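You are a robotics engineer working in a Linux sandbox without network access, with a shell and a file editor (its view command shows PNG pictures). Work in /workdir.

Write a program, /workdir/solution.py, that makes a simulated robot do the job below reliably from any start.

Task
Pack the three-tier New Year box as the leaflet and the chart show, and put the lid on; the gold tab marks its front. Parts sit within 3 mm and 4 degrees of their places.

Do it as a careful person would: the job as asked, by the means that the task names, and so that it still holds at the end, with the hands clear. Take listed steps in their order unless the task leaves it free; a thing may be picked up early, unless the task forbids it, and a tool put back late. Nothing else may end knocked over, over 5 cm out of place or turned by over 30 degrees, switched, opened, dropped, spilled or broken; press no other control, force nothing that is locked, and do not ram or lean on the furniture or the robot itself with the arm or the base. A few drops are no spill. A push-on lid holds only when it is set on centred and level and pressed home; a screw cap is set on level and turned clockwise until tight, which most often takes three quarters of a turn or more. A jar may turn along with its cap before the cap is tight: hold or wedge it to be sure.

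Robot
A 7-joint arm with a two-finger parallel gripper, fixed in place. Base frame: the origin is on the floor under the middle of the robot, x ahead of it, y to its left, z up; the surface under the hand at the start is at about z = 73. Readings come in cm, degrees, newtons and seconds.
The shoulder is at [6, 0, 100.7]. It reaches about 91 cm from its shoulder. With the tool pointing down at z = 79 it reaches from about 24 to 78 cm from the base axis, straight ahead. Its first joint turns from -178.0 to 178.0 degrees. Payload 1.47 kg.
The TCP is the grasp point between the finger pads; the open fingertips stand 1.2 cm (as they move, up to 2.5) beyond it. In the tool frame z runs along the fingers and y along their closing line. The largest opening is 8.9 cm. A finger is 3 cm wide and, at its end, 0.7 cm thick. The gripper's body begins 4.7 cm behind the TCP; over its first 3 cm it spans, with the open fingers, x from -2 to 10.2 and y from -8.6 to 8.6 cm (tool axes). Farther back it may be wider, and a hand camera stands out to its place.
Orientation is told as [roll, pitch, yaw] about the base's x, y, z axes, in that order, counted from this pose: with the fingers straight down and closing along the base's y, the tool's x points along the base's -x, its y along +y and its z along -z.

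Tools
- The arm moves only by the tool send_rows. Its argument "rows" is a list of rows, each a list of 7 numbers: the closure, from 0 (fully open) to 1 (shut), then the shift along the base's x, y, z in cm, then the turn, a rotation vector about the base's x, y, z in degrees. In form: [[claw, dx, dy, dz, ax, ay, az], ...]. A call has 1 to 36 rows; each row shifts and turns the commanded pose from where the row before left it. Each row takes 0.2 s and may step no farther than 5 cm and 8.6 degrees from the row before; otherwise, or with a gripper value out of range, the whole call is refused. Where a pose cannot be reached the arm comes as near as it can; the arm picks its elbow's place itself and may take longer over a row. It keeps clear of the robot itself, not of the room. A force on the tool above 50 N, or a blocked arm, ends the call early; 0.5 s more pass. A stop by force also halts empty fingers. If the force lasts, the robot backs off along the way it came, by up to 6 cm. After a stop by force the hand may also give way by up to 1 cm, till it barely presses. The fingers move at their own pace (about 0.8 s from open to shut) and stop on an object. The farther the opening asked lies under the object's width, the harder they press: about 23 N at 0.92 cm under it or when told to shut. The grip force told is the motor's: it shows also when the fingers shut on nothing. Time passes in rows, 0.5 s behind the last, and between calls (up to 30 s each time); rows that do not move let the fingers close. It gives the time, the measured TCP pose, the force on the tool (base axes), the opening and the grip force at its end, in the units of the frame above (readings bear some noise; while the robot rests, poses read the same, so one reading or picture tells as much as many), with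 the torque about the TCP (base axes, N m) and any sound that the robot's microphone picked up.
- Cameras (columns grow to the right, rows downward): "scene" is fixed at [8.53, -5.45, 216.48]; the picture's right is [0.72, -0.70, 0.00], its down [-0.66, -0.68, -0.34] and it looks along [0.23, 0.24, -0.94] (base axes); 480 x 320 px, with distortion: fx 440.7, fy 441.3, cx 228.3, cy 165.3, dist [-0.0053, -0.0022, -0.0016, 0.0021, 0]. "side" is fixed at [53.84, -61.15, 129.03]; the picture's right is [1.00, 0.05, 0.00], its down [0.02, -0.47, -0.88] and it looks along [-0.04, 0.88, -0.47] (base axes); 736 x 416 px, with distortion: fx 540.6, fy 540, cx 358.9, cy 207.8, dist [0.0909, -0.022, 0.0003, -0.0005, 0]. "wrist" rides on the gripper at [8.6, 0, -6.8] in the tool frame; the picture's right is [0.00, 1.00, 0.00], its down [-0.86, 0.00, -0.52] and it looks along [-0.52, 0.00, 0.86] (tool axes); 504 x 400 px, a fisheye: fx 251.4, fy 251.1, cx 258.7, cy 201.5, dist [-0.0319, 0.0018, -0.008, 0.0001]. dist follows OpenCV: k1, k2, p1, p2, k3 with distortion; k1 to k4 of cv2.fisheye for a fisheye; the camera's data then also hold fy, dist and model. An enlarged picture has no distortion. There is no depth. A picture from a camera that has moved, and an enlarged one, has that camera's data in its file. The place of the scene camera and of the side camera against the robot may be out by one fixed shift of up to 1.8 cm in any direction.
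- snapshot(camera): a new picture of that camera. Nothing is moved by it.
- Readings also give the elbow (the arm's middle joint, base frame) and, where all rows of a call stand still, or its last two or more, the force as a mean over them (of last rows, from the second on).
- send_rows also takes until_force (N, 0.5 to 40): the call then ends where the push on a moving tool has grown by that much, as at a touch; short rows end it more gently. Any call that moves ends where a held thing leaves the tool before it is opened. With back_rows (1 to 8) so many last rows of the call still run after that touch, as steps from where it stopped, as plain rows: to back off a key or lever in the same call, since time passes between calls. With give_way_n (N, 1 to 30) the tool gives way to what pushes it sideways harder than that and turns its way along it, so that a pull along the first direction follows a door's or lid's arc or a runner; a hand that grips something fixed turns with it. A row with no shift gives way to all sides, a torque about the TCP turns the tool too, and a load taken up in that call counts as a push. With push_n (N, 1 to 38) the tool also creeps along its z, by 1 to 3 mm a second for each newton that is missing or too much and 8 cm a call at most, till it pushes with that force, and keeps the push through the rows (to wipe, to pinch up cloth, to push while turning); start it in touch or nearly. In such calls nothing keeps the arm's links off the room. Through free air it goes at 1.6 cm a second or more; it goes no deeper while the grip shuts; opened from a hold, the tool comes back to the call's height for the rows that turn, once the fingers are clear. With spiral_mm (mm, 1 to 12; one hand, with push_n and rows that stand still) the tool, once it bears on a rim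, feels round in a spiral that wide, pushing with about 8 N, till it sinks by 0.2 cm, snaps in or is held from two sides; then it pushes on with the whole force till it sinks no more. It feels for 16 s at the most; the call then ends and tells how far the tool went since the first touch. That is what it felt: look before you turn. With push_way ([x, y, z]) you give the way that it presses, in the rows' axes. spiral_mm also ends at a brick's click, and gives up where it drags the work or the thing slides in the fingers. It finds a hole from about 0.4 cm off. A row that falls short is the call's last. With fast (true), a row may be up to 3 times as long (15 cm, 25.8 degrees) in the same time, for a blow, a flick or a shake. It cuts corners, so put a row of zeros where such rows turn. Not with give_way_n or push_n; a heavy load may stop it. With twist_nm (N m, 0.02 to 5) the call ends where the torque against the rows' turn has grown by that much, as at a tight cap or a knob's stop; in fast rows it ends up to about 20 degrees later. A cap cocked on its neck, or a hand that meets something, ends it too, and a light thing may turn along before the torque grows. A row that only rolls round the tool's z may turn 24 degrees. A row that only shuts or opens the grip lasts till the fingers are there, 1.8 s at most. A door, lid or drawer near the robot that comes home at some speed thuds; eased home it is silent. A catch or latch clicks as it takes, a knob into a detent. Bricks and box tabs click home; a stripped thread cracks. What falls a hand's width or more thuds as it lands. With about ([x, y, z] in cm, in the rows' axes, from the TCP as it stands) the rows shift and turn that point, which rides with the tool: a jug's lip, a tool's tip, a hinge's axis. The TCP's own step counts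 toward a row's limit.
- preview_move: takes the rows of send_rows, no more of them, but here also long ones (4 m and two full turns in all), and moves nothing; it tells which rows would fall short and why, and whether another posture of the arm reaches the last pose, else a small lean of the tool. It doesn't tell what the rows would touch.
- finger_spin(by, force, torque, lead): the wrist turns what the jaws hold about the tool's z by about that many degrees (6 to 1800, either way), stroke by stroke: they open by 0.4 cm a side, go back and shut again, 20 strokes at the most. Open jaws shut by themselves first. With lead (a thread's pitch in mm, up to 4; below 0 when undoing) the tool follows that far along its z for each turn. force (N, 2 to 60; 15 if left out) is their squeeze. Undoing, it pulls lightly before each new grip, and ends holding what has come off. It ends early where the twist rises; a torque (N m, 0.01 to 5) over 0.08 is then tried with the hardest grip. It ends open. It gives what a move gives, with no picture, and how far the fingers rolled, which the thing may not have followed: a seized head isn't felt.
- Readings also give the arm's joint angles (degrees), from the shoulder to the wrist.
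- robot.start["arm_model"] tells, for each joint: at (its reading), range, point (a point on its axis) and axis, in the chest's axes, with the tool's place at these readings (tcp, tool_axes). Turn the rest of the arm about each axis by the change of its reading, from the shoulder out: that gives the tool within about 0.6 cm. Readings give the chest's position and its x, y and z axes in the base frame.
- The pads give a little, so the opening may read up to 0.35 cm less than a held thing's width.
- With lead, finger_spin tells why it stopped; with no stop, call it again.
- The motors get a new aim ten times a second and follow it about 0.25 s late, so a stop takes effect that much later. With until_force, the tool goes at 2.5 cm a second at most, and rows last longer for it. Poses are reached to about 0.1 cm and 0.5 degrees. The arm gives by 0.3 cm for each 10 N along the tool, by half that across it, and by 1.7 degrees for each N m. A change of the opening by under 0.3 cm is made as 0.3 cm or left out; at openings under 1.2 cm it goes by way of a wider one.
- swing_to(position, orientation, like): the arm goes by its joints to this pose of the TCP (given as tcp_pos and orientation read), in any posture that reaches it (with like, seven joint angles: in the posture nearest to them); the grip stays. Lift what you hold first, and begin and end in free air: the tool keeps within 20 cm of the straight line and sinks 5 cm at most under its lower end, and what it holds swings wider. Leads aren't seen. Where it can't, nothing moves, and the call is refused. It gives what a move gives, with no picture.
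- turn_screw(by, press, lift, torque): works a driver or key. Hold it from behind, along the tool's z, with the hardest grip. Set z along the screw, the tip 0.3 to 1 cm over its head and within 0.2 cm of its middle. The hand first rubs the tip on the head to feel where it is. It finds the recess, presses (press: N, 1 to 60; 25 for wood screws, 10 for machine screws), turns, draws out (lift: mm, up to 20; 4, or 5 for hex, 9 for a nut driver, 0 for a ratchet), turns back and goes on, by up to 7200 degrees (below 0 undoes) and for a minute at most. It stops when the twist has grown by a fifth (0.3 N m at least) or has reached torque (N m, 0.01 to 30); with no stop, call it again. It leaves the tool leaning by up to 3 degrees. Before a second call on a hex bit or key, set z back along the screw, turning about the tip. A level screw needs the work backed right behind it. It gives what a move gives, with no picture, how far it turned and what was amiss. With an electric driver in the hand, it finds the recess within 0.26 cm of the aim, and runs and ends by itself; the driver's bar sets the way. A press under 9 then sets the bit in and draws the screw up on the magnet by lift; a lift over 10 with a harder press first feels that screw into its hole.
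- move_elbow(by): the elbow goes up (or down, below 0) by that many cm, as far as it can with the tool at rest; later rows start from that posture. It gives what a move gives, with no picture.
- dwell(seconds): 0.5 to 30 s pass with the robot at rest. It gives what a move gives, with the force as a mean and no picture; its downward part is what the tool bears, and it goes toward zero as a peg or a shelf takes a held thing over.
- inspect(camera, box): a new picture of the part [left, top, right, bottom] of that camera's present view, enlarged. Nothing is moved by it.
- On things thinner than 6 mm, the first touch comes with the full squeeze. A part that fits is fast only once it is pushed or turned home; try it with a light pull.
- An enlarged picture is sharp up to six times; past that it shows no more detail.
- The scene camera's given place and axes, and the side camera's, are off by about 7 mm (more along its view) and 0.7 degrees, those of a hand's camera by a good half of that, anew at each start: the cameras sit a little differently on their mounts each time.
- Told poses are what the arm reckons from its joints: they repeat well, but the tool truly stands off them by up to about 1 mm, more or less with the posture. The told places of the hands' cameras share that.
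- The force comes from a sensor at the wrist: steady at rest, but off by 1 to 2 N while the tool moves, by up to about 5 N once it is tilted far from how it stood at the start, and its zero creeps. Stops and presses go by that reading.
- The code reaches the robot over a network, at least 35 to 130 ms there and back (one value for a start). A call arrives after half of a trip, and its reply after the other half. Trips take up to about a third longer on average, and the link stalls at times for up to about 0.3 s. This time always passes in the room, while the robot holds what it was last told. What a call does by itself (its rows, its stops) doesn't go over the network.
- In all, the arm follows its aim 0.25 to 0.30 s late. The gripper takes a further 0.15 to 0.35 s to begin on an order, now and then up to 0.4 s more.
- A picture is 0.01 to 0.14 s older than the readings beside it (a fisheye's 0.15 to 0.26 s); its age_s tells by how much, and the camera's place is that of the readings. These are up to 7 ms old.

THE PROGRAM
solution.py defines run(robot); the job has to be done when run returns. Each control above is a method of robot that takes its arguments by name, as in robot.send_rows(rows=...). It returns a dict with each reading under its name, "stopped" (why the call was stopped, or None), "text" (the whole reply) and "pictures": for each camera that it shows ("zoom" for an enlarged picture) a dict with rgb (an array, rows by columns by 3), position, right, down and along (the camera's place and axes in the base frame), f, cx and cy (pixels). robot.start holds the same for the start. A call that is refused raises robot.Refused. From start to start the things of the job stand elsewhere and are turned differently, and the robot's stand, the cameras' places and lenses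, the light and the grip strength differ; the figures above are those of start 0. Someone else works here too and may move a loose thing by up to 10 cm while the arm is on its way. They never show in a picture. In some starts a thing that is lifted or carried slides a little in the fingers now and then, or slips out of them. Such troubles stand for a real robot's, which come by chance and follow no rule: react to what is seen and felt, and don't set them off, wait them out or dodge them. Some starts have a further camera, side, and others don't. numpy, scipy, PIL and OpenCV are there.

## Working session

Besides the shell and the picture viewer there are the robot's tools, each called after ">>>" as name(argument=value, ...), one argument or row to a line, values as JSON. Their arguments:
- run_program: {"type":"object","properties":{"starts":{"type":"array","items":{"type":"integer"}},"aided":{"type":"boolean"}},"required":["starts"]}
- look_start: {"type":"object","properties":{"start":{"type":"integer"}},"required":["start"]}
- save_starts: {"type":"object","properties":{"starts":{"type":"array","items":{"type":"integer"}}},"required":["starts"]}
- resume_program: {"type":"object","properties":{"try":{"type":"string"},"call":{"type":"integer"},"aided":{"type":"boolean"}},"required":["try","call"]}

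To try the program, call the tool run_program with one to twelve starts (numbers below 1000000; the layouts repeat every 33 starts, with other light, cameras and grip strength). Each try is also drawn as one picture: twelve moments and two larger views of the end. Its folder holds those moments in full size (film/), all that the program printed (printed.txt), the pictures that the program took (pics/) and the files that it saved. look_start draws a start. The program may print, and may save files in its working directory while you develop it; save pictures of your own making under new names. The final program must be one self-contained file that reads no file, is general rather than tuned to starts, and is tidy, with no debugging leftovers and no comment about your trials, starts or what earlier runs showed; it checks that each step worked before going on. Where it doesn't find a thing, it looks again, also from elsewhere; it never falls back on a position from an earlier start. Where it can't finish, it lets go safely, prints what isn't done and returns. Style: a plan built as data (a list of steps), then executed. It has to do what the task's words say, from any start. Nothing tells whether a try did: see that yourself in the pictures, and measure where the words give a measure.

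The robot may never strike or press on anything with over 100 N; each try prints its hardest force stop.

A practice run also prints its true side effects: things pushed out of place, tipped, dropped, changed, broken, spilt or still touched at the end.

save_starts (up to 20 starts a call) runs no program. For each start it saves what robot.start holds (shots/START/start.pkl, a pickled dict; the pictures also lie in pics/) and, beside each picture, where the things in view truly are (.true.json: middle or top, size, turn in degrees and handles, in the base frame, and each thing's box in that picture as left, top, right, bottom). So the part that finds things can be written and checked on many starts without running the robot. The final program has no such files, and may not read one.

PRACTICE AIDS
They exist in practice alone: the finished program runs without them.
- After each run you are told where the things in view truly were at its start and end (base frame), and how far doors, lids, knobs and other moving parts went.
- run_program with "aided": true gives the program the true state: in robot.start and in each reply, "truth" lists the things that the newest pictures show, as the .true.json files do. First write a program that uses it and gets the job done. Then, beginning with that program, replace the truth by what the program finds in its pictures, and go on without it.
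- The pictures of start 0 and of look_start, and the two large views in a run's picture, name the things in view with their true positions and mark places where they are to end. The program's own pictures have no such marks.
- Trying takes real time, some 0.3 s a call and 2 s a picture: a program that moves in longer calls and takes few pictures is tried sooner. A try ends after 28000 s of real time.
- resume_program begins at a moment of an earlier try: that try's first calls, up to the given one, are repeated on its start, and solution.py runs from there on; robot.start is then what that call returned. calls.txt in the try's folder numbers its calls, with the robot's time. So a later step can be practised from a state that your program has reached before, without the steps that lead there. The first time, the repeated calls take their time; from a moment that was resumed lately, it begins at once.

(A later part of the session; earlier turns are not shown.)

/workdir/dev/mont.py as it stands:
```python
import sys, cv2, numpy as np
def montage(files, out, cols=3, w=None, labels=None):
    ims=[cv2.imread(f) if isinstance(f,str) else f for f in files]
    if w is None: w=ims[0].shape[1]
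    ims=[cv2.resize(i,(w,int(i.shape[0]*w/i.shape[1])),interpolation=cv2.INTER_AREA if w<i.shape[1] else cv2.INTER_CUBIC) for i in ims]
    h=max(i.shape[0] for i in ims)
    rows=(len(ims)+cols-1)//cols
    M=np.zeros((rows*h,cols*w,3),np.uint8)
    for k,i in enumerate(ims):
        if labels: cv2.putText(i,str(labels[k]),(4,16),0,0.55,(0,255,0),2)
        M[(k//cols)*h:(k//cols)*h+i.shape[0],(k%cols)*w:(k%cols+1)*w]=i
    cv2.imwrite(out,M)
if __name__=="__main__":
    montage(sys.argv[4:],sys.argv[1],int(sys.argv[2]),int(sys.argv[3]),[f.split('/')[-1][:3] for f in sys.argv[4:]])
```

```bash
cd /workdir && cat src/30_camera.py src/35_edges.py
```

```text
# ---------------------------------------------------------------- pictures


def corners(low, high):
    return np.array(list(itertools.product(*zip(low, high))), float)


def fingertip(gap):
    """How far the fingertips stand beyond the TCP at an opening."""
    return float(np.interp(gap, [0.0, 2.0, 3.5, 4.9, 6.5, 7.8, WIDEST], [2.5, 2.48, 2.4, 2.25, 1.95, 1.6, 1.2]))


def finger_blocks(gap):
    """Pad, back rib and knuckle of each finger, as opposite corners in the hand's axes."""
    tip, half = fingertip(gap), gap / 2
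    blocks = [((-1.6, half, tip - 4.1), (1.6, half + 0.7, tip)),
              ((-0.8, half + 0.7, tip - 4.4), (0.8, half + 1.4, tip - 0.85)),
              ((-1.7, half, -7.0), (1.7, half + 4.2, tip - 4.3))]
    return [(np.multiply(low, (1, side, 1)), np.multiply(high, (1, side, 1))) for low, high in blocks for side in (1, -1)]


class View:
    """A picture of the hand camera, with the place that it was taken from."""

    def __init__(self, picture, hand, gap, camera):
        self.rgb = picture["rgb"].astype(np.float32)
        self.focus = np.array([picture["f"], picture.get("fy", picture["f"])])
        self.middle = np.array([picture["cx"], picture["cy"]])
        self.bend = picture["dist"] if picture.get("model") == "fisheye" else None
        self.axes = hand[:3, :3].T @ np.c_[picture["right"], picture["down"], picture["along"]]
        self.hand, self.gap, self.camera = hand, gap, camera
        self.clear = self.outside_hand()

    @property
    def pose(self):
        return self.hand @ frame(self.camera.seat + self.camera.error[:3], turn(self.camera.error[3:]) @ self.axes)

    @property
    def eye(self):
        return self.pose[:3, 3]

    def project(self, points):
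        pose = self.pose
        local = (np.asarray(points, float) - pose[:3, 3]) @ pose[:3, :3]
        if self.bend is None:
            return local[..., :2] / np.maximum(local[..., 2:], 0.3) * self.focus + self.middle
        across = np.maximum(np.linalg.norm(local[..., :2], axis=-1, keepdims=True), 1e-9)
        angle = np.minimum(np.arctan2(across, local[..., 2:]), 1.3)
        bent = angle * np.polyval(np.r_[self.bend[::-1], 1.0], angle ** 2)
        return local[..., :2] / across * bent * self.focus + self.middle

    def outline(self, points):
        """The pixels that a convex body covers."""
        mask = np.zeros(self.rgb.shape[:2], np.uint8)
        hull = cv2.convexHull(np.clip(self.project(points), -3000, 3000).round().astype(np.int32))
        return cv2.fillConvexPoly(mask, hull, 1) > 0

    def outside_hand(self):
        """The pixels that show the room, not the hand or the lens's dark edge."""
        clear = np.ones(self.rgb.shape[:2], bool)
        for low, high in finger_blocks(self.gap):
            low, high = np.minimum(low, high) - 0.25, np.maximum(low, high) + 0.25
            clear &= ~self.outline(carry(self.hand, corners(low, high)))
        if self.bend is not None:
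            rows, columns = np.indices(clear.shape)
            clear &= (np.hypot(columns - self.middle[0], rows - self.middle[1]) < 0.93 * self.focus[0]) & (rows < 360)
        return clear

    def read(self, pixels, layer):
        shape = pixels.shape[:-1]
        pixels = pixels.reshape(-1, shape[-1], 2).astype(np.float32)
        values = cv2.remap(layer, pixels[..., 0], pixels[..., 1], cv2.INTER_LINEAR)
        return values.reshape(shape + layer.shape[2:])

    def shows(self, points):
        return self.read(self.project(points), self.clear.astype(np.float32)) > 0.99

    def colours(self, points):
        return self.read(self.project(points), self.rgb)


class Camera:
    """The hand camera and what is known of its seat on the hand."""

    def __init__(self, robot, arm):
        self.robot, self.arm = robot, arm
        picture = robot.start["pictures"]["wrist"]
        self.seat = carry(np.linalg.inv(arm.pose), picture["position"])
        self.error = np.zeros(6)
        self.first = View(picture, arm.pose, arm.gap, self)

    def wide(self):
        return View(self.robot.snapshot(camera="wrist")["pictures"]["wrist"], self.arm.pose, self.arm.gap, self)

    def close(self, points):
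        """An enlarged picture round the points."""
        in_hand = carry(np.linalg.inv(self.arm.pose), points)
        pixels = self.first.project(carry(self.first.hand, in_hand))
        limits = np.array(self.first.rgb.shape[1::-1])
        half = np.clip(np.ptp(pixels, axis=0).max() / 2, 40, limits.min() / 2 - 1)
        middle = np.clip((pixels.min(0) + pixels.max(0)) / 2, half, limits - half - 1)
        box = [int(v) for v in np.r_[middle - half, middle + half]]
        return View(self.robot.inspect(camera="wrist", box=box)["pictures"]["zoom"], self.arm.pose, self.arm.gap, self)


class Sheet:
    """A square of a plane, in cells, that pictures are laid out on."""

    def __init__(self, pose, half, cell):
        steps = np.arange(-round(half / cell), round(half / cell) + 1) * cell
        x, y = np.meshgrid(steps, steps)
        self.cell, self.points = cell, carry(pose, np.stack([x, y, 0 * x], -1))
        self.pose, self.half = pose, steps[-1]

    def place(self, column, row):
        return carry(self.pose, [column * self.cell - self.half, row * self.cell - self.half, 0.0])

    def laid_out(self, views):
        """The log colours of the views on this sheet, each cell mostly from the view that looks straightest at it."""
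        total, weights = np.zeros(self.points.shape), np.zeros(self.points.shape[:2])
        for view in views:
            pixels, rays = view.project(self.points), self.points - view.eye
            inside = view.read(pixels, cv2.distanceTransform(view.clear.astype(np.uint8), cv2.DIST_L2, 3))
            weight = (np.abs(rays @ self.pose[:3, 2]) / np.linalg.norm(rays, axis=-1)) ** 24 * np.minimum(inside / 8, 1)
            total += weight[..., None] * np.log(view.read(pixels, view.rgb) + 10)
            weights += weight
        unseen = weights < 1e-12
        nearest = tuple(ndimage.distance_transform_edt(unseen, return_distances=False, return_indices=True))
        return (total / np.maximum(weights, 1e-12)[..., None]).astype(np.float32)[nearest]

    def best_places(self, layers, stencil, yaws, count, spacing):
        """Scores and poses of the places where a stencil matches the layers best."""
        grid = Sheet(frame(), min(11.0, self.half), self.cell).points
        scores = []
        for yaw in yaws:
            local = grid @ turn(UP * yaw)
            weights = stencil(local[..., 0], local[..., 1])
            scores.append(sum(cv2.filter2D(layer, -1, np.float32(weight)) for layer, weight in zip(layers, weights)))
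        best, places = np.max(scores, axis=0), []
        for _ in range(count):
            row, column = np.unravel_index(best.argmax(), best.shape)
            yaw = yaws[int(np.argmax([score[row, column] for score in scores]))]
            places.append((float(best[row, column]), frame(self.place(column, row), self.pose[:3, :3] @ turn(UP * yaw))))
            best[np.linalg.norm(self.points - self.points[row, column], axis=-1) < spacing] = -np.inf
        return places


def mean_over(region):
    return region / region.sum()


def redness(logs):
    return logs[..., 0] - logs[..., 1]


def yellowness(logs):
    return logs[..., 1] - logs[..., 2]


def slopes(logs, cell, blur):
    """The colour gradient's strength (0 to 1) and its direction, as cosine and sine of twice the angle."""
    smooth = cv2.GaussianBlur(logs, (0, 0), blur / cell)
    smooth = np.dstack([smooth[..., 1], 1.5 * redness(smooth), 1.5 * yellowness(smooth)])
    down, right = np.gradient(smooth, cell, axis=(0, 1))
    energy = (right ** 2 + down ** 2).sum(-1)
    return [layer / (energy + 0.004 / blur ** 2) for layer in (energy, (right ** 2 - down ** 2).sum(-1), 2 * (right * down).sum(-1))]
# ---------------------------------------------------------------- fitting edges

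RED, PALE, GOLD = (1.0, -1.0, 0.0), (0.3, 0.5, 0.2), (0.5, 0.5, -1.0)


@dataclass
class Edge:
    """Points of an edge; the colour mix `rising` grows along `across`, or any colour changes there if it is None."""
    points: np.ndarray
    along: np.ndarray
    across: np.ndarray
    rising: tuple = None


def straight(start, end, across, rising, spacing=0.35):
    count = max(3, round(np.linalg.norm(np.subtract(end, start)) / spacing))
    along = np.subtract(end, start) / np.linalg.norm(np.subtract(end, start))
    return Edge(np.linspace(start, end, count), np.tile(along, (count, 1)), np.tile(across, (count, 1)), rising)


def circle(radius, height, rising, angles=np.arange(0, 360, 6)):
    out = np.array([toward(angle) for angle in angles])
    return Edge(out * radius + UP * height, np.cross(UP, out), -out, rising)


def square(half, height, rising, inward=True):
    sides = [(toward(angle), toward(angle + 90)) for angle in (0, 90, 180, 270)]
    return [straight(out * half + UP * height - side * (half - 0.4), out * half + UP * height + side * (half - 0.4),
                     -out if inward else out, rising) for out, side in sides]


@dataclass
class Marks:
    """Where one view shows the edge points of a part."""
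    view: View
    points: np.ndarray
    pixels: np.ndarray
    normals: np.ndarray
    spread: np.ndarray
    looked_for: int

    def misses(self, pose):
        return ((self.view.project(carry(pose, self.points)) - self.pixels) * self.normals).sum(1) / self.spread


def trace(view, pose, edge, reach):
    """Looks across an edge, up to reach each way, for the step in the picture."""
    points = carry(pose, edge.points)
    pixels = view.project(points)
    along, across = (view.project(points + 0.02 * way @ pose[:3, :3].T) - pixels for way in (edge.along, edge.across))
    along /= np.maximum(np.linalg.norm(along, axis=1, keepdims=True), 1e-9)
    normals = along[:, ::-1] * [1, -1]
    normals *= np.where((normals * across).sum(1) < 0, -1, 1)[:, None]
    scale = view.focus[0] / np.linalg.norm(points - view.eye, axis=1)
    span = np.maximum(reach * scale, 2.0)
    steps = np.arange(-math.ceil(span.max()) - 4, math.ceil(span.max()) + 4.1, 0.5)
    lines = pixels[:, None] + normals[:, None] * steps[:, None]
    sideways = along[:, None] * np.clip(0.06 * scale, 0.7, 3.0)[:, None, None]
    colours = np.mean([view.read(lines + sideways * k, view.rgb) for k in (-1, -0.5, 0, 0.5, 1)], axis=0)
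    change = 2 * ndimage.gaussian_filter1d(colours, 1.8, axis=1, order=1, mode="nearest")
    change = np.linalg.norm(change, axis=-1) / 1.7 if edge.rising is None else change @ edge.rising
    peaks = (change > np.roll(change, 1, 1)) & (change >= np.roll(change, -1, 1)) & (np.abs(steps) <= span[:, None])
    best = np.where(peaks, change * np.exp(-0.5 * (steps / span[:, None]) ** 2), 0).argmax(1).clip(1, len(steps) - 2)
    rows = np.arange(len(points))
    before, peak, after = (change[rows, best + k] for k in (-1, 0, 1))
    offset = steps[best] + 0.25 * (after - before) / np.maximum(2 * peak - before - after, 1e-6)
    found = pixels + normals * offset[:, None]
    clear = view.clear.astype(np.float32)
    shown = view.read(pixels[None], clear)[0] > 0.99
    good = shown & peaks[rows, best] & (peak > 1.5) & (view.read(found[None], clear)[0] > 0.99)
    spread = np.hypot(0.3 + 2.0 / np.maximum(peak, 1.5), 0.012 * scale)
    return edge.points[good], found[good], normals[good], spread[good], int(shown.sum())


def marks(view, part, pose, reach):
    eye = carry(np.linalg.inv(pose), view.eye)
    *columns, looked_for = zip(*(trace(view, pose, edge, reach) for edge in part.edges(eye)))
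    return Marks(view, *(np.concatenate(column) for column in columns), sum(looked_for))


def softened(misses, scale):
    """Residuals whose squares sum to a loss that lets outliers go."""
    return np.sign(misses) * scale * np.sqrt(np.log1p((misses / scale) ** 2))


def fit(part, views, guess, freedom, reaches=(0.6, 0.3, 0.15, 0.08)):
    """The pose near a guess at which the part's edges lie on the pictures, and the share of them that do.

    freedom tells how far the guess may be out, in shift and turn along its own axes."""
    freedom = np.asarray(freedom, float)
    free, step = freedom > 0, np.zeros(6)

    def posed(values):
        step[free] = values * freedom[free]
        return nudged(guess, step)

    values = np.zeros(free.sum())
    for reach in reaches:
        found = [marks(view, part, posed(values), reach) for view in views]
        values = least_squares(
            lambda v: np.concatenate([softened(m.misses(posed(v)), 1.0 + 8 * reach) for m in found] + [3 * v]),
            values, max_nfev=12).x
    pose = posed(values)
    return pose, sum((np.abs(m.misses(pose)) < 2).sum() for m in found) / max(30, sum(m.looked_for for m in found))


def calibrate(camera, part, views):
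    """Finds the camera's true seat, and with it the place of a level part whose height is known."""
    guess, values = part.pose, np.zeros(9)
    slack = np.array([2.0, 2.0, 5.0, 0.4, 0.4, 0.4, 0.6, 0.6, 0.6])

    def misses(trial, found, scale):
        x, y, yaw, *error = trial * slack
        camera.error, part.pose = np.array(error), nudged(guess, [x, y, 0, 0, 0, yaw])
        return np.concatenate([softened(m.misses(part.pose), scale) for m in found] + [3 * trial])

    for reach in (0.9, 0.5, 0.25, 0.12, 0.08):
        found = [marks(view, part, part.pose, reach) for view in views]
        values = least_squares(misses, values, args=(found, 1.0 + 8 * reach), max_nfev=15).x
        misses(values, found, 1.0)
    return sum((np.abs(m.misses(part.pose)) < 2).sum() for m in found) / max(30, sum(m.looked_for for m in found))
```

```bash
cd /workdir && cat src/40_parts.py src/50_room.py
```

```text
# ---------------------------------------------------------------- the parts

LEVEL = (1.0, 1.0, 0, 0, 0, 5.0)


class Part:
    """A thing of the job. Its origin is the middle of its top rim, edge or face."""
    blocks = ()
    depth = 0.0
    period = 360

    def __init__(self, name, pose):
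        self.name, self.pose = name, pose

    @property
    def position(self):
        return self.pose[:3, 3]

    def hull(self, pose=None, margin=0.0):
        points = np.concatenate([corners(*block) for block in self.blocks])
        return carry(self.pose if pose is None else pose, corners(points.min(0) - margin, points.max(0) + margin))


class Tier(Part):
    blocks = [((-7.8, 7.3, -5.8), (7.8, 7.8, 0)), ((-7.8, -7.8, -5.8), (7.8, -7.3, 0)),
              ((7.3, -7.8, -5.8), (7.8, 7.8, 0)), ((-7.8, -7.8, -5.8), (-7.3, 7.8, 0))]
    depth, period, yaws = 5.8, 90, range(0, 90, 4)

    @staticmethod
    def layers(logs, cell):
        return [np.clip((redness(logs) - 0.35) / 0.4, 0, 1)]

    @staticmethod
    def stencil(x, y):
        out = np.maximum(abs(x), abs(y))
        return [mean_over((out > 5.5) & (out < 7.2)) - mean_over((out > 7.5) & (out < 8.7))]

    def edges(self, eye):
        return square(7.31, 0, RED)


class Lid(Part):
    blocks = [((-7.8, -7.8, -1.15), (7.8, 7.8, 0)), ((-1.1, -1.1, 0), (1.1, 1.1, 2.05))]
    depth, period, yaws = 1.15, 90, range(0, 90, 5)

    @staticmethod
    def layers(logs, cell):
        return [np.minimum(yellowness(logs), 1.0) + 0.3 * logs[..., 1]]

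    @staticmethod
    def stencil(x, y):
        out, radius = np.maximum(abs(x), abs(y)), np.hypot(x, y)
        return [0.6 * mean_over((radius > 1.5) & (radius < 2.8)) - 0.5 * mean_over((radius > 3.4) & (radius < 5))
                + 0.4 * mean_over((out > 8.1) & (out < 9)) - 0.5 * mean_over((out > 6) & (out < 7.5))]

    def edges(self, eye):
        return square(7.8, 0, PALE, inward=False) + [circle(3.0, 0.03, GOLD)]


class Rack(Part):
    """The rack with its dividers; y points from the short one to the hindmost."""
    blocks = [((-7.3, -9.0, -4.4), (7.3, 9.0, -2.4))]
    yaws = range(0, 360, 3)

    @staticmethod
    def layers(logs, cell):
        return [logs[..., 1]]

    @staticmethod
    def stencil(x, y):
        span, off = (abs(x) < np.where(y < -6, 3.8, 7)) & (abs(y) < 9), abs(y % 3 - 1.5)
        return [mean_over(span & (off < 0.25)) - mean_over(span & (off > 0.6))]


class Cup(Part):
    blocks = [((-2.2, -1.2, -2.6), (2.2, 1.2, 1.0)), ((-1.2, -2.2, -2.6), (1.2, 2.2, 1.0))]
    depth, yaws = 2.6, [0]

    @staticmethod
    def layers(logs, cell):
        return slopes(logs, cell, 0.2)

    @staticmethod
    def stencil(x, y):
        radius, angle = np.hypot(x, y), 2 * np.arctan2(y, x)
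        ring = mean_over((radius > 1.9) & (radius < 2.7))
        return [0.5 * mean_over(radius < 1.5) - 0.7 * mean_over((radius > 3.6) & (radius < 6)),
                ring * np.cos(angle), ring * np.sin(angle)]


class Tray(Part):
    blocks = [((-5.7, -2.2, -2.0), (5.7, 2.2, 0)), ((-5.2, -1.6, 0), (5.2, 1.6, 1.7))]
    depth, period, yaws = 2.0, 180, range(0, 180, 6)

    @staticmethod
    def layers(logs, cell):
        return [np.clip(redness(logs), 0.1, 0.7), slopes(logs, cell, 0.2)[0]]

    @staticmethod
    def stencil(x, y):
        out = np.maximum(abs(x) - 5.7, abs(y) - 2.2)
        return [mean_over(out < -0.5) - mean_over((out > -0.2) & (out < 1.2)),
                0.5 * (mean_over(out < -0.5) - mean_over((out > 1.5) & (out < 4)))]
# ---------------------------------------------------------------- room for the hand

HAND_BLOCKS = [((-3.8, -5.5, -16.0), (3.8, 5.5, -6.5)),
               ((7.0, -1.8, -10.5), (11.5, 1.8, -5.6)),
               ((3.0, -1.0, -14.0), (8.0, 1.0, -8.5)),
               ((-6.5, -3.0, -14.0), (0.0, 3.0, -9.0)),
               ((-5.0, -5.0, -30.0), (5.0, 5.0, -16.0))]


def hand_blocks(gap):
    return finger_blocks(gap) + HAND_BLOCKS


def skin(blocks, spacing=0.6):
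    """Points all over the faces of some blocks."""
    points = []
    for low, high in blocks:
        grid = np.stack(np.meshgrid(*[np.linspace(a, b, 2 + int(abs(b - a) / spacing)) for a, b in zip(low, high)]), -1)
        outer = np.ones(grid.shape[:3], bool)
        outer[1:-1, 1:-1, 1:-1] = False
        points.append(grid[outer])
    return np.concatenate(points)


def clearance(pose, blocks, points):
    """The least distance from blocks that stand at a pose to some points, below 0 where they overlap."""
    local = ((points - pose[:3, 3]) @ pose[:3, :3]).astype(np.float32)
    least = 10.0
    for low, high in blocks:
        beyond = np.abs(local - np.add(low, high).astype(np.float32) / 2) - np.abs(np.subtract(high, low)).astype(np.float32) / 2
        beyond = beyond[beyond.max(1) < least]
        if len(beyond):
            least = min(least, float((np.linalg.norm(np.maximum(beyond, 0), axis=1) + np.minimum(beyond.max(1), 0)).min()))
    return least


def reachable(hand, spare=0.8):
    """Whether the arm gets to a hand pose with some stretch and wrist roll to spare."""
    angle, radius, _, roll = polar(hand)[:4]
    along = hand[:3, 2]
    outward = toward(angle) - along * (toward(angle) @ along)
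    wrist = hand[:3, 3] - 24.7 * along - 7.6 * outward / np.linalg.norm(outward)
    return 13.0 < np.linalg.norm(wrist - SHOULDER) < 64.9 - spare and radius > 20.0 and abs(roll) < 150


def within_reach(hand):
    """The pose, drawn in toward the shoulder if it is too far out."""
    for _ in range(40):
        if reachable(hand, 0.3) or apart(hand[:3, 3], SHOULDER) < 50:
            break
        hand = shifted(hand, -toward(azimuth(hand[:3, 3])) * 0.5)
    return hand


def overlook(angle, radius):
    """A hand pose high over the table whose camera looks down near a place given from the shoulder."""
    return from_polar(np.r_[angle, np.clip(radius - 3, 36, 60), 108, 0, lean_toward(0, 26)])
```

```bash
cd /workdir && cat dev/exp_phys2.py; cat dev/harness.py dev/build.sh dev/off.py dev/data.py
```

```text
def run(robot):
    arm = Arm(robot); cam = Camera(robot, arm)
    known = {}
    def note(r):
        for t in r.get("truth") or []:
            same = [k for k, v in known.items() if v["name"] == t["name"]]
            if not same or (("divider" in t["name"] or t["name"] == "lacquer tier") and r is robot.start): known[len(known)] = t
            else:
                k = min(same, key=lambda k: np.linalg.norm(np.subtract(known[k]["centre"], t["centre"])))
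                if held[0] in same and np.linalg.norm(np.subtract(known[k]["centre"], t["centre"])) > 0.15: k = held[0]
                if k != held[0] and np.linalg.norm(np.subtract(known[k]["centre"], t["centre"])) > 0.15: print("   MOVED", t["name"], known[k]["centre"], "->", t["centre"], t["yaw"], t["tilt"], "call", len(_REC.log))
                known[k] = t
    held = [None]; note(robot.start)
    def snap(tag, k=None):
        r = robot.snapshot(camera="wrist"); note(r)
        if k is not None:
            t = known[k]; print(f"  [{len(_REC.log)-1}] {tag} {t['name']} c {t['centre']} yaw {t['yaw']} tilt {t['tilt']} inhand {np.round(carry(np.linalg.inv(arm.pose), t['centre']), 1)} gap {arm.gap} F {arm.force} M {arm.moment}")
    def gap(g):
        arm.claw = float(np.clip(1 - g / WIDEST, 0, 1)); arm.read(robot.send_rows(rows=[[arm.claw, 0, 0, 0, 0, 0, 0]]))
    def up_to(z):
        if arm.pose[2, 3] < z: return arm.follow(arm.line(shifted(arm.pose, UP * (z - arm.pose[2, 3])), 2.0))
        return True
    def over(goal, z):
        return up_to(z) and arm.follow(arm.arc(shifted(goal, UP * (z - goal[2, 3]))), rest=2)
    def obstacles(skip):
        P = []
        for k, t in known.items():
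            if k != skip: P.append(carry(frame(t["centre"], yaw=t["yaw"]), skin([(-np.array(t["size"]) / 2, np.array(t["size"]) / 2)], 1.0)))
        return np.concatenate(P)
    mid = from_polar(np.r_[azimuth(arm.pose[:3, 3]), 45, 105, 0, 0, 0, 0])
    o = Rotation.from_matrix(mid[:3, :3] @ np.diag([-1.0, 1, -1])).as_euler("xyz", degrees=True)
    arm.read(robot.swing_to(position=list(map(float, mid[:3, 3])), orientation=list(map(float, o)), like=[azimuth(mid[:3, 3]), 0, 0, 105, 0, 75, 0]))
    def tag(v, name): _REC.log[-1][2]["tag"] = name; return v
    V = []
    for radius, angles in ((63, np.arange(-45, 91, 22.5)), (41, np.arange(90, -46, -27))):
        for a in angles: arm.follow(arm.arc(overlook(a, radius)), rest=1); V.append(tag(cam.wide(), "survey"))
    def find(kind, z, count, spacing):
        sh = Sheet(frame((35, 20, z)), 84, 0.25); return sh.best_places(kind.layers(sh.laid_out(V), 0.25), kind.stencil, kind.yaws, count, spacing)
    tiers = []
    for sc, p in find(Tier, 79.2, 3, 12):
        t = Tier("t", p); t.pose, _ = fit(t, sorted(V, key=lambda v: apart(v.eye, t.position))[:3], p, (1, 1, 1.5, 0, 0, 5), (1.0, 0.6, 0.3, 0.2)); tiers.append(t)
    bot = max(tiers, key=lambda t: t.position[2]); bot.pose[2, 3] = 80; C = []; az = azimuth(bot.position)
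    for n, roll in enumerate(sorted(wrap(az - yaw_of(bot.pose) - 90 * q) for q in range(4))):
        h = az - np.clip(roll, -140, 140)
        P = [hand_at(bot.position + toward(az - roll) * 13.5 - toward(h) * 8.65 + UP * 15, h), hand_at(bot.position + UP * 7, h)]
        for p in (P if n % 2 == 0 else P[::-1]):
            arm.follow(arm.arc(p), rest=2); C.append(tag(cam.close(bot.hull(margin=1.5)), "calib"))
    print("calib", calibrate(cam, bot, C), np.round(cam.error, 2), np.round(bot.position, 2), yaw_of(bot.pose))
    up_to(98)
    lid = find(Lid, 74.15, 1, 10)[0][1]; rack = find(Rack, 77.4, 1, 10)[0][1]
    free = lambda p: all(np.abs(carry(np.linalg.inv(q), p[:3, 3])[:2]).max() > 9 for q in [t.pose for t in tiers] + [lid, rack])
    cups = [(s, p) for s, p in find(Cup, 76.1, 18, 4) if free(p)][:14]; trays = [(s, p) for s, p in find(Tray, 76.2, 25, 6) if free(p)][:2]
    todo = [("cup", Cup, s, p) for s, p in cups] + [("tray", Tray, s, p) for s, p in trays] + [("rack", Rack, 1, rack), ("lid", Lid, 1, lid)]
    todo.sort(key=lambda e: azimuth(e[3][:3, 3]))
    for name, kind, s, p in todo:
        arm.follow(arm.arc(overlook(azimuth(p[:3, 3]), apart(p[:3, 3], SHOULDER))), rest=1); tag(cam.close(kind(name, p).hull(margin=1.5)), ("over", name, s, p))
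    for name, kind, s, p in todo[::-1]:
        if apart(p[:3, 3], SHOULDER) > 69 or (name == "cup" and s < 0.75) or (name == "tray" and p is not trays[0][1]): continue
        a = azimuth(p[:3, 3]); H = [a + 90, a - 30] if name == "cup" else sorted([yaw_of(p), yaw_of(p) + 180], key=lambda h: abs(wrap(a - h)))[:1] * 2
        for h, z in zip(H, (13, 7.5)):
            over(hand_at(p[:3, 3], h), max(89, p[2, 3] + z)); arm.follow(arm.line(hand_at(p[:3, 3] + UP * z, h)), rest=1); tag(cam.close(kind(name, p).hull(margin=1.5)), ("near", name, s, p))
    up_to(95)
    B = [k for k, t in known.items() if "footed" in t["name"]][0]
    def box(): t = known[B]; return frame(np.r_[t["centre"][:2], 80.0] - toward(t["yaw"] - 90) * 0.4, yaw=t["yaw"])
    top = 80.0
    def carry_job(k, grips, opening, goal_of, z, tag):
        t = known[k]; P = obstacles(k)
        G = [g for g in grips() if reachable(g)]
        if not G: print("unreachable", t["name"]); return False
        g = max(G, key=lambda g: min(clearance(g, hand_blocks(opening), P), 1.5) - abs(abs(polar(g)[3]) - (90 if "cup" in tag else 0)) / 200)
        over(g, z + 3); gap(opening); snap("hover", k)
        G = [h for h in grips() if reachable(h)]
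        if not G: return False
        g = min(G, key=lambda h: np.linalg.norm(h - g))
        size = np.array(known[k]["size"]) / 2 + 1.2
        body = lambda: carry(frame(known[k]["centre"], yaw=known[k]["yaw"]), corners(-size, size))
        over(g, arm.pose[2, 3]); cam.close(body())
        arm.follow(arm.line(shifted(g, UP * 5)), rest=2); cam.close(body())
        if not arm.follow(arm.line(g, 1.0), until_force=8): up_to(z); return False
        held[0] = k; gap(0); snap("gripped", k)
        ok = up_to(z); snap("lifted", k); cam.close(body())
        goal = goal_of(g)
        ok = ok and over(goal, z); snap("carried", k)
        if tag == "divider": goal = g; ok = ok and over(g, z); snap("back", k)
        if ok:
            ok = arm.follow(arm.line(shifted(goal, UP * 1.5), 1.5), until_force=8); snap("low", k); cam.close(body())
            arm.follow(arm.line(shifted(goal, -UP * 0.3), 0.2), until_force=3); snap("down", k)
        gap(opening if tag != "cup" else 5.0); up_to(z); snap("released", k); held[0] = None
        return ok
    for k in [k for k, t in known.items() if "divider" in t["name"]][::2]:
        grips = lambda: [hand_at(np.add(known[k]["centre"], (0, 0, 1.8 + 2.5 - 1.4)), known[k]["yaw"] + a) for a in (0, 180)]
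        carry_job(k, grips, 1.5, lambda g: frame(box()[:3, 3], g[:3, :3]), 88, "divider")
    cups = [k for k, t in known.items() if "cup" in t["name"] and t["tilt"] < 2 and apart(t["centre"], SHOULDER) < 69]
    for k, (x, y) in zip(cups, [(1, 1), (-1, 1), (1, -1), (-1, -1)]):
        grips = lambda: [hand_at(np.add(known[k]["centre"], (0, 0, 0.75 + 2.25 - 1.6)), a) for a in range(0, 360, 15)]
        def goal_of(g):
            b = box(); H = [hand_at(carry(b, (3.75 * x, 3.75 * y, -2.4 + 0.65)), yaw_of(b) + 45 + 90 * q) for q in range(4)]
            return min(H, key=lambda h: abs(polar(h)[3]))
        carry_job(k, grips, 7.0, goal_of, 88, "cup")
    for k in [k for k, t in known.items() if t["name"] == "lacquer tier"] + [k for k, t in known.items() if "lid" in t["name"]]:
        lid = "lid" in known[k]["name"]
        own = lambda: frame(np.r_[known[k]["centre"][:2], 74.15 if lid else 78.8], yaw=known[k]["yaw"])
        if lid:
            az = azimuth(known[k]["centre"])
            grips = lambda: [hand_at(own()[:3, 3] + UP * 3.05 - toward(az) * 2.5 * math.sin(math.radians(a)) * 0.5, az, lean_toward(az, a)) for a in ([0] if apart(known[k]["centre"], SHOULDER) < 71 else [18])]
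        else: grips = lambda: [own() @ frame(yaw=90 * q) @ hand_at((0, 7.55, 0.85), a) for q in range(4) for a in (0, 180)]
        def goal_of(g, o=[None]):
            H = [shifted(box(), UP * (top - 80 + (0.55 if lid else 5.2))) @ frame(yaw=90 * q) @ np.linalg.inv(start_pose) @ g for q in range(4)]
            return min([h for h in H if reachable(h)] or H, key=lambda h: abs(polar(h)[3]))
        over(frame(own()[:3, 3] - toward(azimuth(known[k]["centre"])) * 10, arm.pose[:3, :3]), top + 12); snap("peek", k); start_pose = own()
        if carry_job(k, grips, 4.0 if lid else 2.0, goal_of, top + 10, "lid" if lid else "tier"): top += 5.2


# ======================= development harness =======================
import pickle as _pickle, time as _time, traceback as _tb
class _Rec:
    def __init__(s, robot):
        s._r = robot; s.Refused = robot.Refused; s.start = robot.start; s.log = []; s._add("start", {}, robot.start)
    def _add(s, name, kw, r):
        r = dict(r); r["pictures"] = {k: {a: b for a, b in v.items() if a != "rgb"} for k, v in (r.get("pictures") or {}).items()}
        s.log.append((name, kw, r))
    def __getattr__(s, name):
        f = getattr(s._r, name)
        def call(**kw):
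            try: r = f(**kw)
            except s.Refused as e:
                s.log.append((name, kw, {"refused": str(e)})); print(f"   [{len(s.log)-1}] {name} REFUSED {e}"); raise
            s._add(name, kw, r)
            if r.get("stopped"): print(f"   [{len(s.log)-1}] {name} stopped: {r['stopped']} at {r.get('tcp_pos')} F {r.get('contact_force')} M {r.get('moment')}")
            for k in r:
                if 'sound' in k or 'heard' in k: print(f"   [{len(s.log)-1}] {k}: {r[k]}")
            return r
        return call
_run = run
_REC = None
def run(robot):
    global _REC
    _REC = rec = _Rec(robot); t = _time.time()
    try: _run(rec)
    except BaseException:
        _tb.print_exc(); raise
    finally:
        _pickle.dump(rec.log, open("log.pkl", "wb")); print("real time %.0f s, cpu %.0f s, %d calls" % (_time.time() - t, _time.process_time(), len(rec.log)))
        print("\n" * 2500)
#!/bin/bash
# usage: build.sh [extra files]; always appends the harness
cd /workdir; (for f in src/*.py "$@"; do cat $f; echo; echo; done; cat dev/harness.py) > solution.py; python3 -m py_compile solution.py
"""offline helpers: exec the sources, build Views from logs"""
import sys, glob, types
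sys.path.insert(0, '/workdir/dev')
from data import *
from mont import montage
for f in sorted(glob.glob('/workdir/src/*.py')): exec(compile(open(f).read(), f, 'exec'))
class FakeRobot:
    def __init__(s, run, L):
        s.start = dict(L[0][2]); s.start['pictures'] = {k: dict(v, rgb=cv2.imread(f'{run}/pics/000_{k}.png')[..., ::-1].copy()) for k, v in s.start['pictures'].items()}
def views_of(run, which=None):
    L = load(run); rb = FakeRobot(run, L); arm = Arm(rb); cam = Camera(rb, arm); out = []
    for k, (name, kw, r) in enumerate(L):
        if 'tcp_pos' in r and name != 'start': arm.read(r)
        if name in ('snapshot', 'inspect') and 'pictures' in r and (which is None or k in which):
            v = View(with_rgb(list(r['pictures'].values())[0]), arm.pose, arm.gap, cam); v.call = k; out.append(v)
    return out, L
def bgr(a): return np.ascontiguousarray(np.clip(a, 0, 255).astype(np.uint8)[..., ::-1]) if a.ndim == 3 else cv2.cvtColor(np.clip(a, 0, 255).astype(np.uint8), cv2.COLOR_GRAY2BGR)
def tagged(s, batch='014'):
    """views of a collection run, with the camera calibrated"""
    run=f'/workdir/runs/{batch}_start{s}'; V,L=views_of(run); cam=V[0].camera
    for v in V: v.tag=L[v.call][2].get('tag'); v.truth=L[v.call][2].get('truth') or []
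    C=[v for v in V if v.tag=='calib']; C=C[1:] if s==10 else C
    t=[x for x in C[-1].truth if 'footed' in x['name']][0]
    bot=Tier('b',frame(np.r_[t['centre'][:2],80]-toward(t['yaw']-90)*0.4,yaw=t['yaw']))
    f=f'{run}/calib.pkl'
    if os.path.exists(f): cam.error,bot.pose=pickle.load(open(f,'rb'))
    else: calibrate(cam,bot,C); pickle.dump((cam.error,bot.pose),open(f,'wb'))
    return V,L,bot
S12=[0,2,4,5,7,8,10,13,14,17,20,22]
import glob, pickle, cv2, numpy as np, json, os
def load(run):
    """log with rgb put back: list of (name, kw, reply)"""
    L = pickle.load(open(f'{run}/log.pkl', 'rb'))
    files = sorted(f for f in glob.glob(f'{run}/pics/*.png') if not os.path.basename(f).startswith('000_'))
    k = 0
    for name, kw, r in L:
        if name in ('snapshot', 'inspect') and 'pictures' in r:
            for p in r['pictures'].values():
                p['file'] = files[k]; k += 1
    return L
def with_rgb(p):
    p = dict(p); p['rgb'] = cv2.imread(p['file'])[..., ::-1].copy(); return p
def survey_run(s): return glob.glob(f'/workdir/runs/01[12]_start{s}')[0]
def things(L):
    out = {}
    for name, kw, r in L:
        t = r.get('truth')
        if not t: continue
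        for x in (t if isinstance(t, list) else t.get('things', [])):
            out[(x['name'], tuple(np.round(x['centre'], 0)))] = x
    return list(out.values())
```

```bash
cd /workdir && cat dev/t8.py dev/t4.py dev/t6.py dev/t7.py dev/mont.py dev/show.py dev/trace.py; ls runs; ls runs/014_start0 | head; nproc
```

```text
from off import *
import time
def rim_stencil(x,y):
    radius, angle = np.hypot(x, y), 2 * np.arctan2(y, x)
    ring = mean_over(np.exp(-((radius - 2.3) / 0.06) ** 2) + 0.7 * np.exp(-((radius - 2.1) / 0.06) ** 2))
    return [ring * np.cos(angle), ring * np.sin(angle)]
Cup.edges=lambda self,eye:[circle(2.3,0,None),circle(2.1,0,None)]
ST=[(75.6,np.zeros(3)),(76.6,np.zeros(3))]+[(76.25,toward(a)*t) for t,n in ((14,8),(24,12)) for a in np.arange(n)*360/n]
def cupfit(views,p):
    trials=[]
    for z,lean in ST:
        sh=Sheet(frame((p[0],p[1],z),turn(lean)),4.2,0.06)
        layers=np.mean([slopes(sh.laid_out([v]),0.06,0.05)[1:] for v in views],0)
        trials+=sh.best_places(layers,rim_stencil,[0],1,1)
    sc,g=max(trials,key=lambda t:t[0])
    pose,sup=fit(Cup('c',g),views,g,(0.5,0.5,0.6,15,15,0),(0.09,0.07,0.05))
    return pose,sup,sc,g,trials
if __name__=="__main__":
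  R=[]
  for s in S12:
    V,L,bot=tagged(s); T=things(L[:30])
    for o in [v for v in V if v.tag and v.tag[:2]==('over','cup')]:
        near=[v for v in V if v.tag and v.tag[:2]==('near','cup') and v.tag[3] is o.tag[3] or v.tag and v.tag[:2]==('near','cup') and np.allclose(v.tag[3],o.tag[3])]
        t=[x for x in T if 'cup' in x['name'] and apart(x['centre'],o.tag[3][:3,3])<2.5]
        t0=time.time(); p1,s1,sc1,g1,_=cupfit([o],o.tag[3][:3,3])
        R.append((s,o.call,p1,s1,sc1,t[0]['name'] if t else ''))
        if near and t:
            p2,s2,sc2,g2,tr=cupfit(near,p1[:3,3]); c=carry(p2,(0,0,-0.75)); c1=carry(p1,(0,0,-0.75)); t=t[0]
            print(f"{s:2d} {t['name'][:6]:6s} tilt {t['tilt']:2.0f} | over d {np.round(c1-t['centre'],2)} tilt {tilt_of(p1):4.1f} sup {s1:.2f} sc {sc1:.2f} | near d {np.round(c-t['centre'],2)} z {p2[2,3]:.2f} tilt {tilt_of(p2):4.1f} sup {s2:.2f} sc {sc2:.2f} {time.time()-t0:.1f}s")
  pickle.dump(R,open('/workdir/view/over.pkl','wb'))
from off import *
import time
def tier(sh,M): return [np.clip((redness(M)-0.35)/0.4,0,1)], lambda x,y:(lambda d:[mean_over((d>5.5)&(d<7.2))-mean_over((d>7.5)&(d<8.7))])(np.maximum(abs(x),abs(y))), range(0,90,4), 4, 12
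def lid(sh,M):
    def st(x,y):
        d=np.maximum(abs(x),abs(y)); r=np.hypot(x,y)
        return [0.6*mean_over((r>1.5)&(r<2.8))+0.4*mean_over((d>8.1)&(d<9))-0.5*mean_over((r>3.4)&(r<5))-0.5*mean_over((d>6)&(d<7.5))]*2
    return [np.minimum(yellowness(M),1.0),0.3*M[...,1]], st, range(0,90,5), 2, 10
def rack(sh,M):
    def st(x,y):
        span=(abs(x)<np.where(y<-6,3.8,7))&(abs(y)<9); off=abs(y%3-1.5)
        return [mean_over(span&(off<0.25))-mean_over(span&(off>0.6))]
    return [M[...,1]], st, range(0,360,3), 2, 14
def tray(sh,M):
    def st(x,y):
        d=np.maximum(abs(x)-5.7,abs(y)-2.2); inner=d<-0.5
        return [mean_over(inner)-mean_over((d>-0.2)&(d<1.2)), 0.3*(mean_over(d<0)-mean_over((d>1.5)&(d<2.5)))]
    return [np.clip(redness(M),0.1,0.7),slopes(M,sh.cell,0.2)[0]], st, range(0,180,6), 3, 6
def cup(sh,M):
    def st(x,y):
        r=np.hypot(x,y); a=2*np.arctan2(y,x); ring=mean_over((r>1.9)&(r<2.7))
        return [0.5*mean_over(r<1.5)-0.5*mean_over((r>3.6)&(r<4.4)), ring*np.cos(a), ring*np.sin(a)]
    return slopes(M,sh.cell,0.2), st, [0], 16, 4
ims=[]
for s in map(int,sys.argv[1:]):
    V,L=views_of(survey_run(s)); T=things(L); out=f'{s:2d}'; t0=time.time()
    for name,fn,z,key in (('tier',tier,79.2,'tier'),('lid',lid,74.15,'lid'),('rack',rack,77.4,'divider'),('tray',tray,76.2,'zzz'),('cup',cup,76.1,'cup')):
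        sh=Sheet(frame((35,20,z)),85,0.25); M=sh.laid_out(V)
        P=sh.best_places(*fn(sh,M)); out+=f' | {name}'
        if name=='tier': im=bgr(np.exp(M)-10)
        for k,(sc,p) in enumerate(P):
            C=[t['centre'] for t in T if key in t['name']]
            if name=='rack': C=[np.mean(C,0)]
            d=min([apart(c,p[:3,3]) for c in C]+[9.9])
            if name=='rack' and k==0: out+=' dyaw %.0f'%wrap(yaw_of(p)-[t for t in T if key in t['name']][0]['yaw'])
            out+=(f' {sc:.2f}'[2:]+('*' if d<1 else '')+' ') if name=='cup' else f' {sc:.2f}'+(f'({d:.1f})' if d<3 else '')
            q=((p[:2,3]-sh.pose[:2,3]+sh.half)/sh.cell).astype(int)
            if name in('cup','tray'): cv2.circle(im,tuple(map(int,q)),13,(255,0,0) if name=='cup' else (0,0,255),1); cv2.putText(im,str(k),(int(q[0])+10,int(q[1])-8),0,0.5,(255,0,0) if name=='cup' else (0,0,255),2)
    print(out,'%.1fs'%(time.time()-t0)); ims.append(im[20:,150:])
montage(ims[:6],'/workdir/view/m.png',3)
from off import *
ims=[]
for s in S12:
    V,L,bot=tagged(s); C=[v for v in V if v.tag=='calib'][1 if s==10 else 0:]
    for q in range(4):
        side=bot.pose@frame(yaw=90*q)
        v=max(C,key=lambda v:-carry(np.linalg.inv(side),v.eye)[1])
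        x,y=np.meshgrid(np.arange(-8,8,0.04),-np.arange(6.5,10.3,0.04))
        ims.append(bgr(255*(v.colours(carry(side,np.stack([x,y,0*x-6.1],-1)))/255)**0.7))
montage(ims,'/workdir/view/m.png',4)
from off import *
ims=[]
for s in S12:
    V,L,bot=tagged(s); C=sorted([v for v in V if v.tag and v.tag[:2]==('over','cup')],key=lambda v:-v.tag[2])
    for v in C[:14]:
        sh=Sheet(v.tag[3],3.3,0.06); im=bgr(v.colours(sh.points)); cv2.putText(im,'%.2f'%v.tag[2],(0,10),0,0.4,(255,0,0),1); ims.append(im)
    ims+=[ims[0]*0]*(14-len(C))
montage(ims,'/workdir/view/m.png',14)
import sys, cv2, numpy as np
def montage(files, out, cols=3, w=None, labels=None):
    ims=[cv2.imread(f) if isinstance(f,str) else f for f in files]
    if w is None: w=ims[0].shape[1]
    ims=[cv2.resize(i,(w,int(i.shape[0]*w/i.shape[1])),interpolation=cv2.INTER_AREA if w<i.shape[1] else cv2.INTER_CUBIC) for i in ims]
    h=max(i.shape[0] for i in ims)
    rows=(len(ims)+cols-1)//cols
    M=np.zeros((rows*h,cols*w,3),np.uint8)
    for k,i in enumerate(ims):
        if labels: cv2.putText(i,str(labels[k]),(4,16),0,0.55,(0,255,0),2)
        M[(k//cols)*h:(k//cols)*h+i.shape[0],(k%cols)*w:(k%cols+1)*w]=i
    cv2.imwrite(out,M)
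if __name__=="__main__":
    montage(sys.argv[4:],sys.argv[1],int(sys.argv[2]),int(sys.argv[3]),[f.split('/')[-1][:3] for f in sys.argv[4:]])
import sys; from data import *; from mont import montage
run=glob.glob(f'/workdir/runs/{sys.argv[1]}*')[0]; L=load(run); cols=int(sys.argv[2]); w=int(sys.argv[3])
ks=[]
for a in sys.argv[4:]:
    if '-' in a: lo,hi=map(int,a.split('-')); ks+=list(range(lo,min(hi+1,len(L))))
    else: ks.append(int(a))
ks=[k for k in ks if L[k][0] in('snapshot','inspect')]
montage([list(L[k][2]['pictures'].values())[0]['file'] for k in ks],'/workdir/view/m.png',cols,w,ks)
import sys; from data import *
run=glob.glob(f'/workdir/runs/{sys.argv[1]}')[0]; L=load(run); key=sys.argv[4] if len(sys.argv)>4 else None
for k in range(int(sys.argv[2]),min(len(L),int(sys.argv[3])+1)):
    n,kw,r=L[k]; t=[(x['centre'],x['yaw'],x['tilt']) for x in r.get('truth') or [] if key and key in x['name']]
    if 'tcp_pos' in r: print(k,n,len(kw.get('rows',[])),'t',r['time'],r['tcp_pos'],r['orientation'],'gap',r['finger_gap'],'F',r['contact_force'],'M',r['moment'],'g',r['grasp_force'],(r['stopped'] or '')[8:48],t or '')
    else: print(k,n,t)
002_start1
003_start0
005_start0
006_start0
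007_start0
008_start1
009_start1
010_start4
011_start0
011_start1
011_start10
011_start11
011_start2
011_start3
011_start4
011_start5
011_start6
011_start7
011_start8
011_start9
012_start12
012_start13
012_start14
012_start15
012_start16
012_start17
012_start18
012_start19
012_start20
012_start21
012_start22
013_start1
013_start4
014_start0
014_start10
014_start13
014_start14
014_start17
014_start2
014_start20
014_start22
014_start4
014_start5
014_start7
014_start8
calib.pkl
calls.txt
film
film.png
log.pkl
pics
printed.txt
solution.py
2
```

View /workdir/start0/pics/000_side.png

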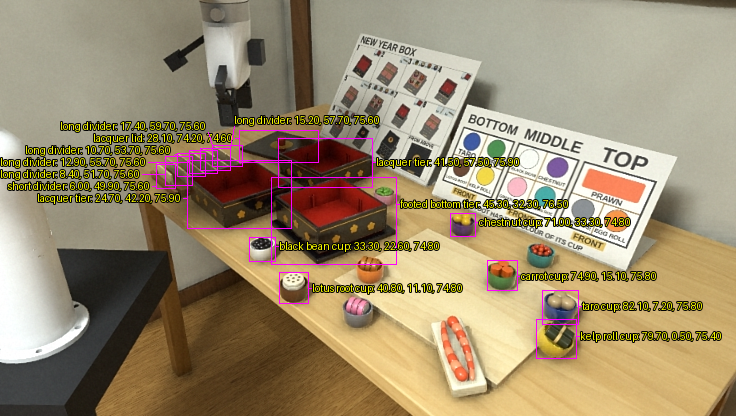

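```bash
cd /workdir/dev && time python3 t7.py
```

```text
real	0m23.221s
user	0m21.359s
sys	0m1.456s
```

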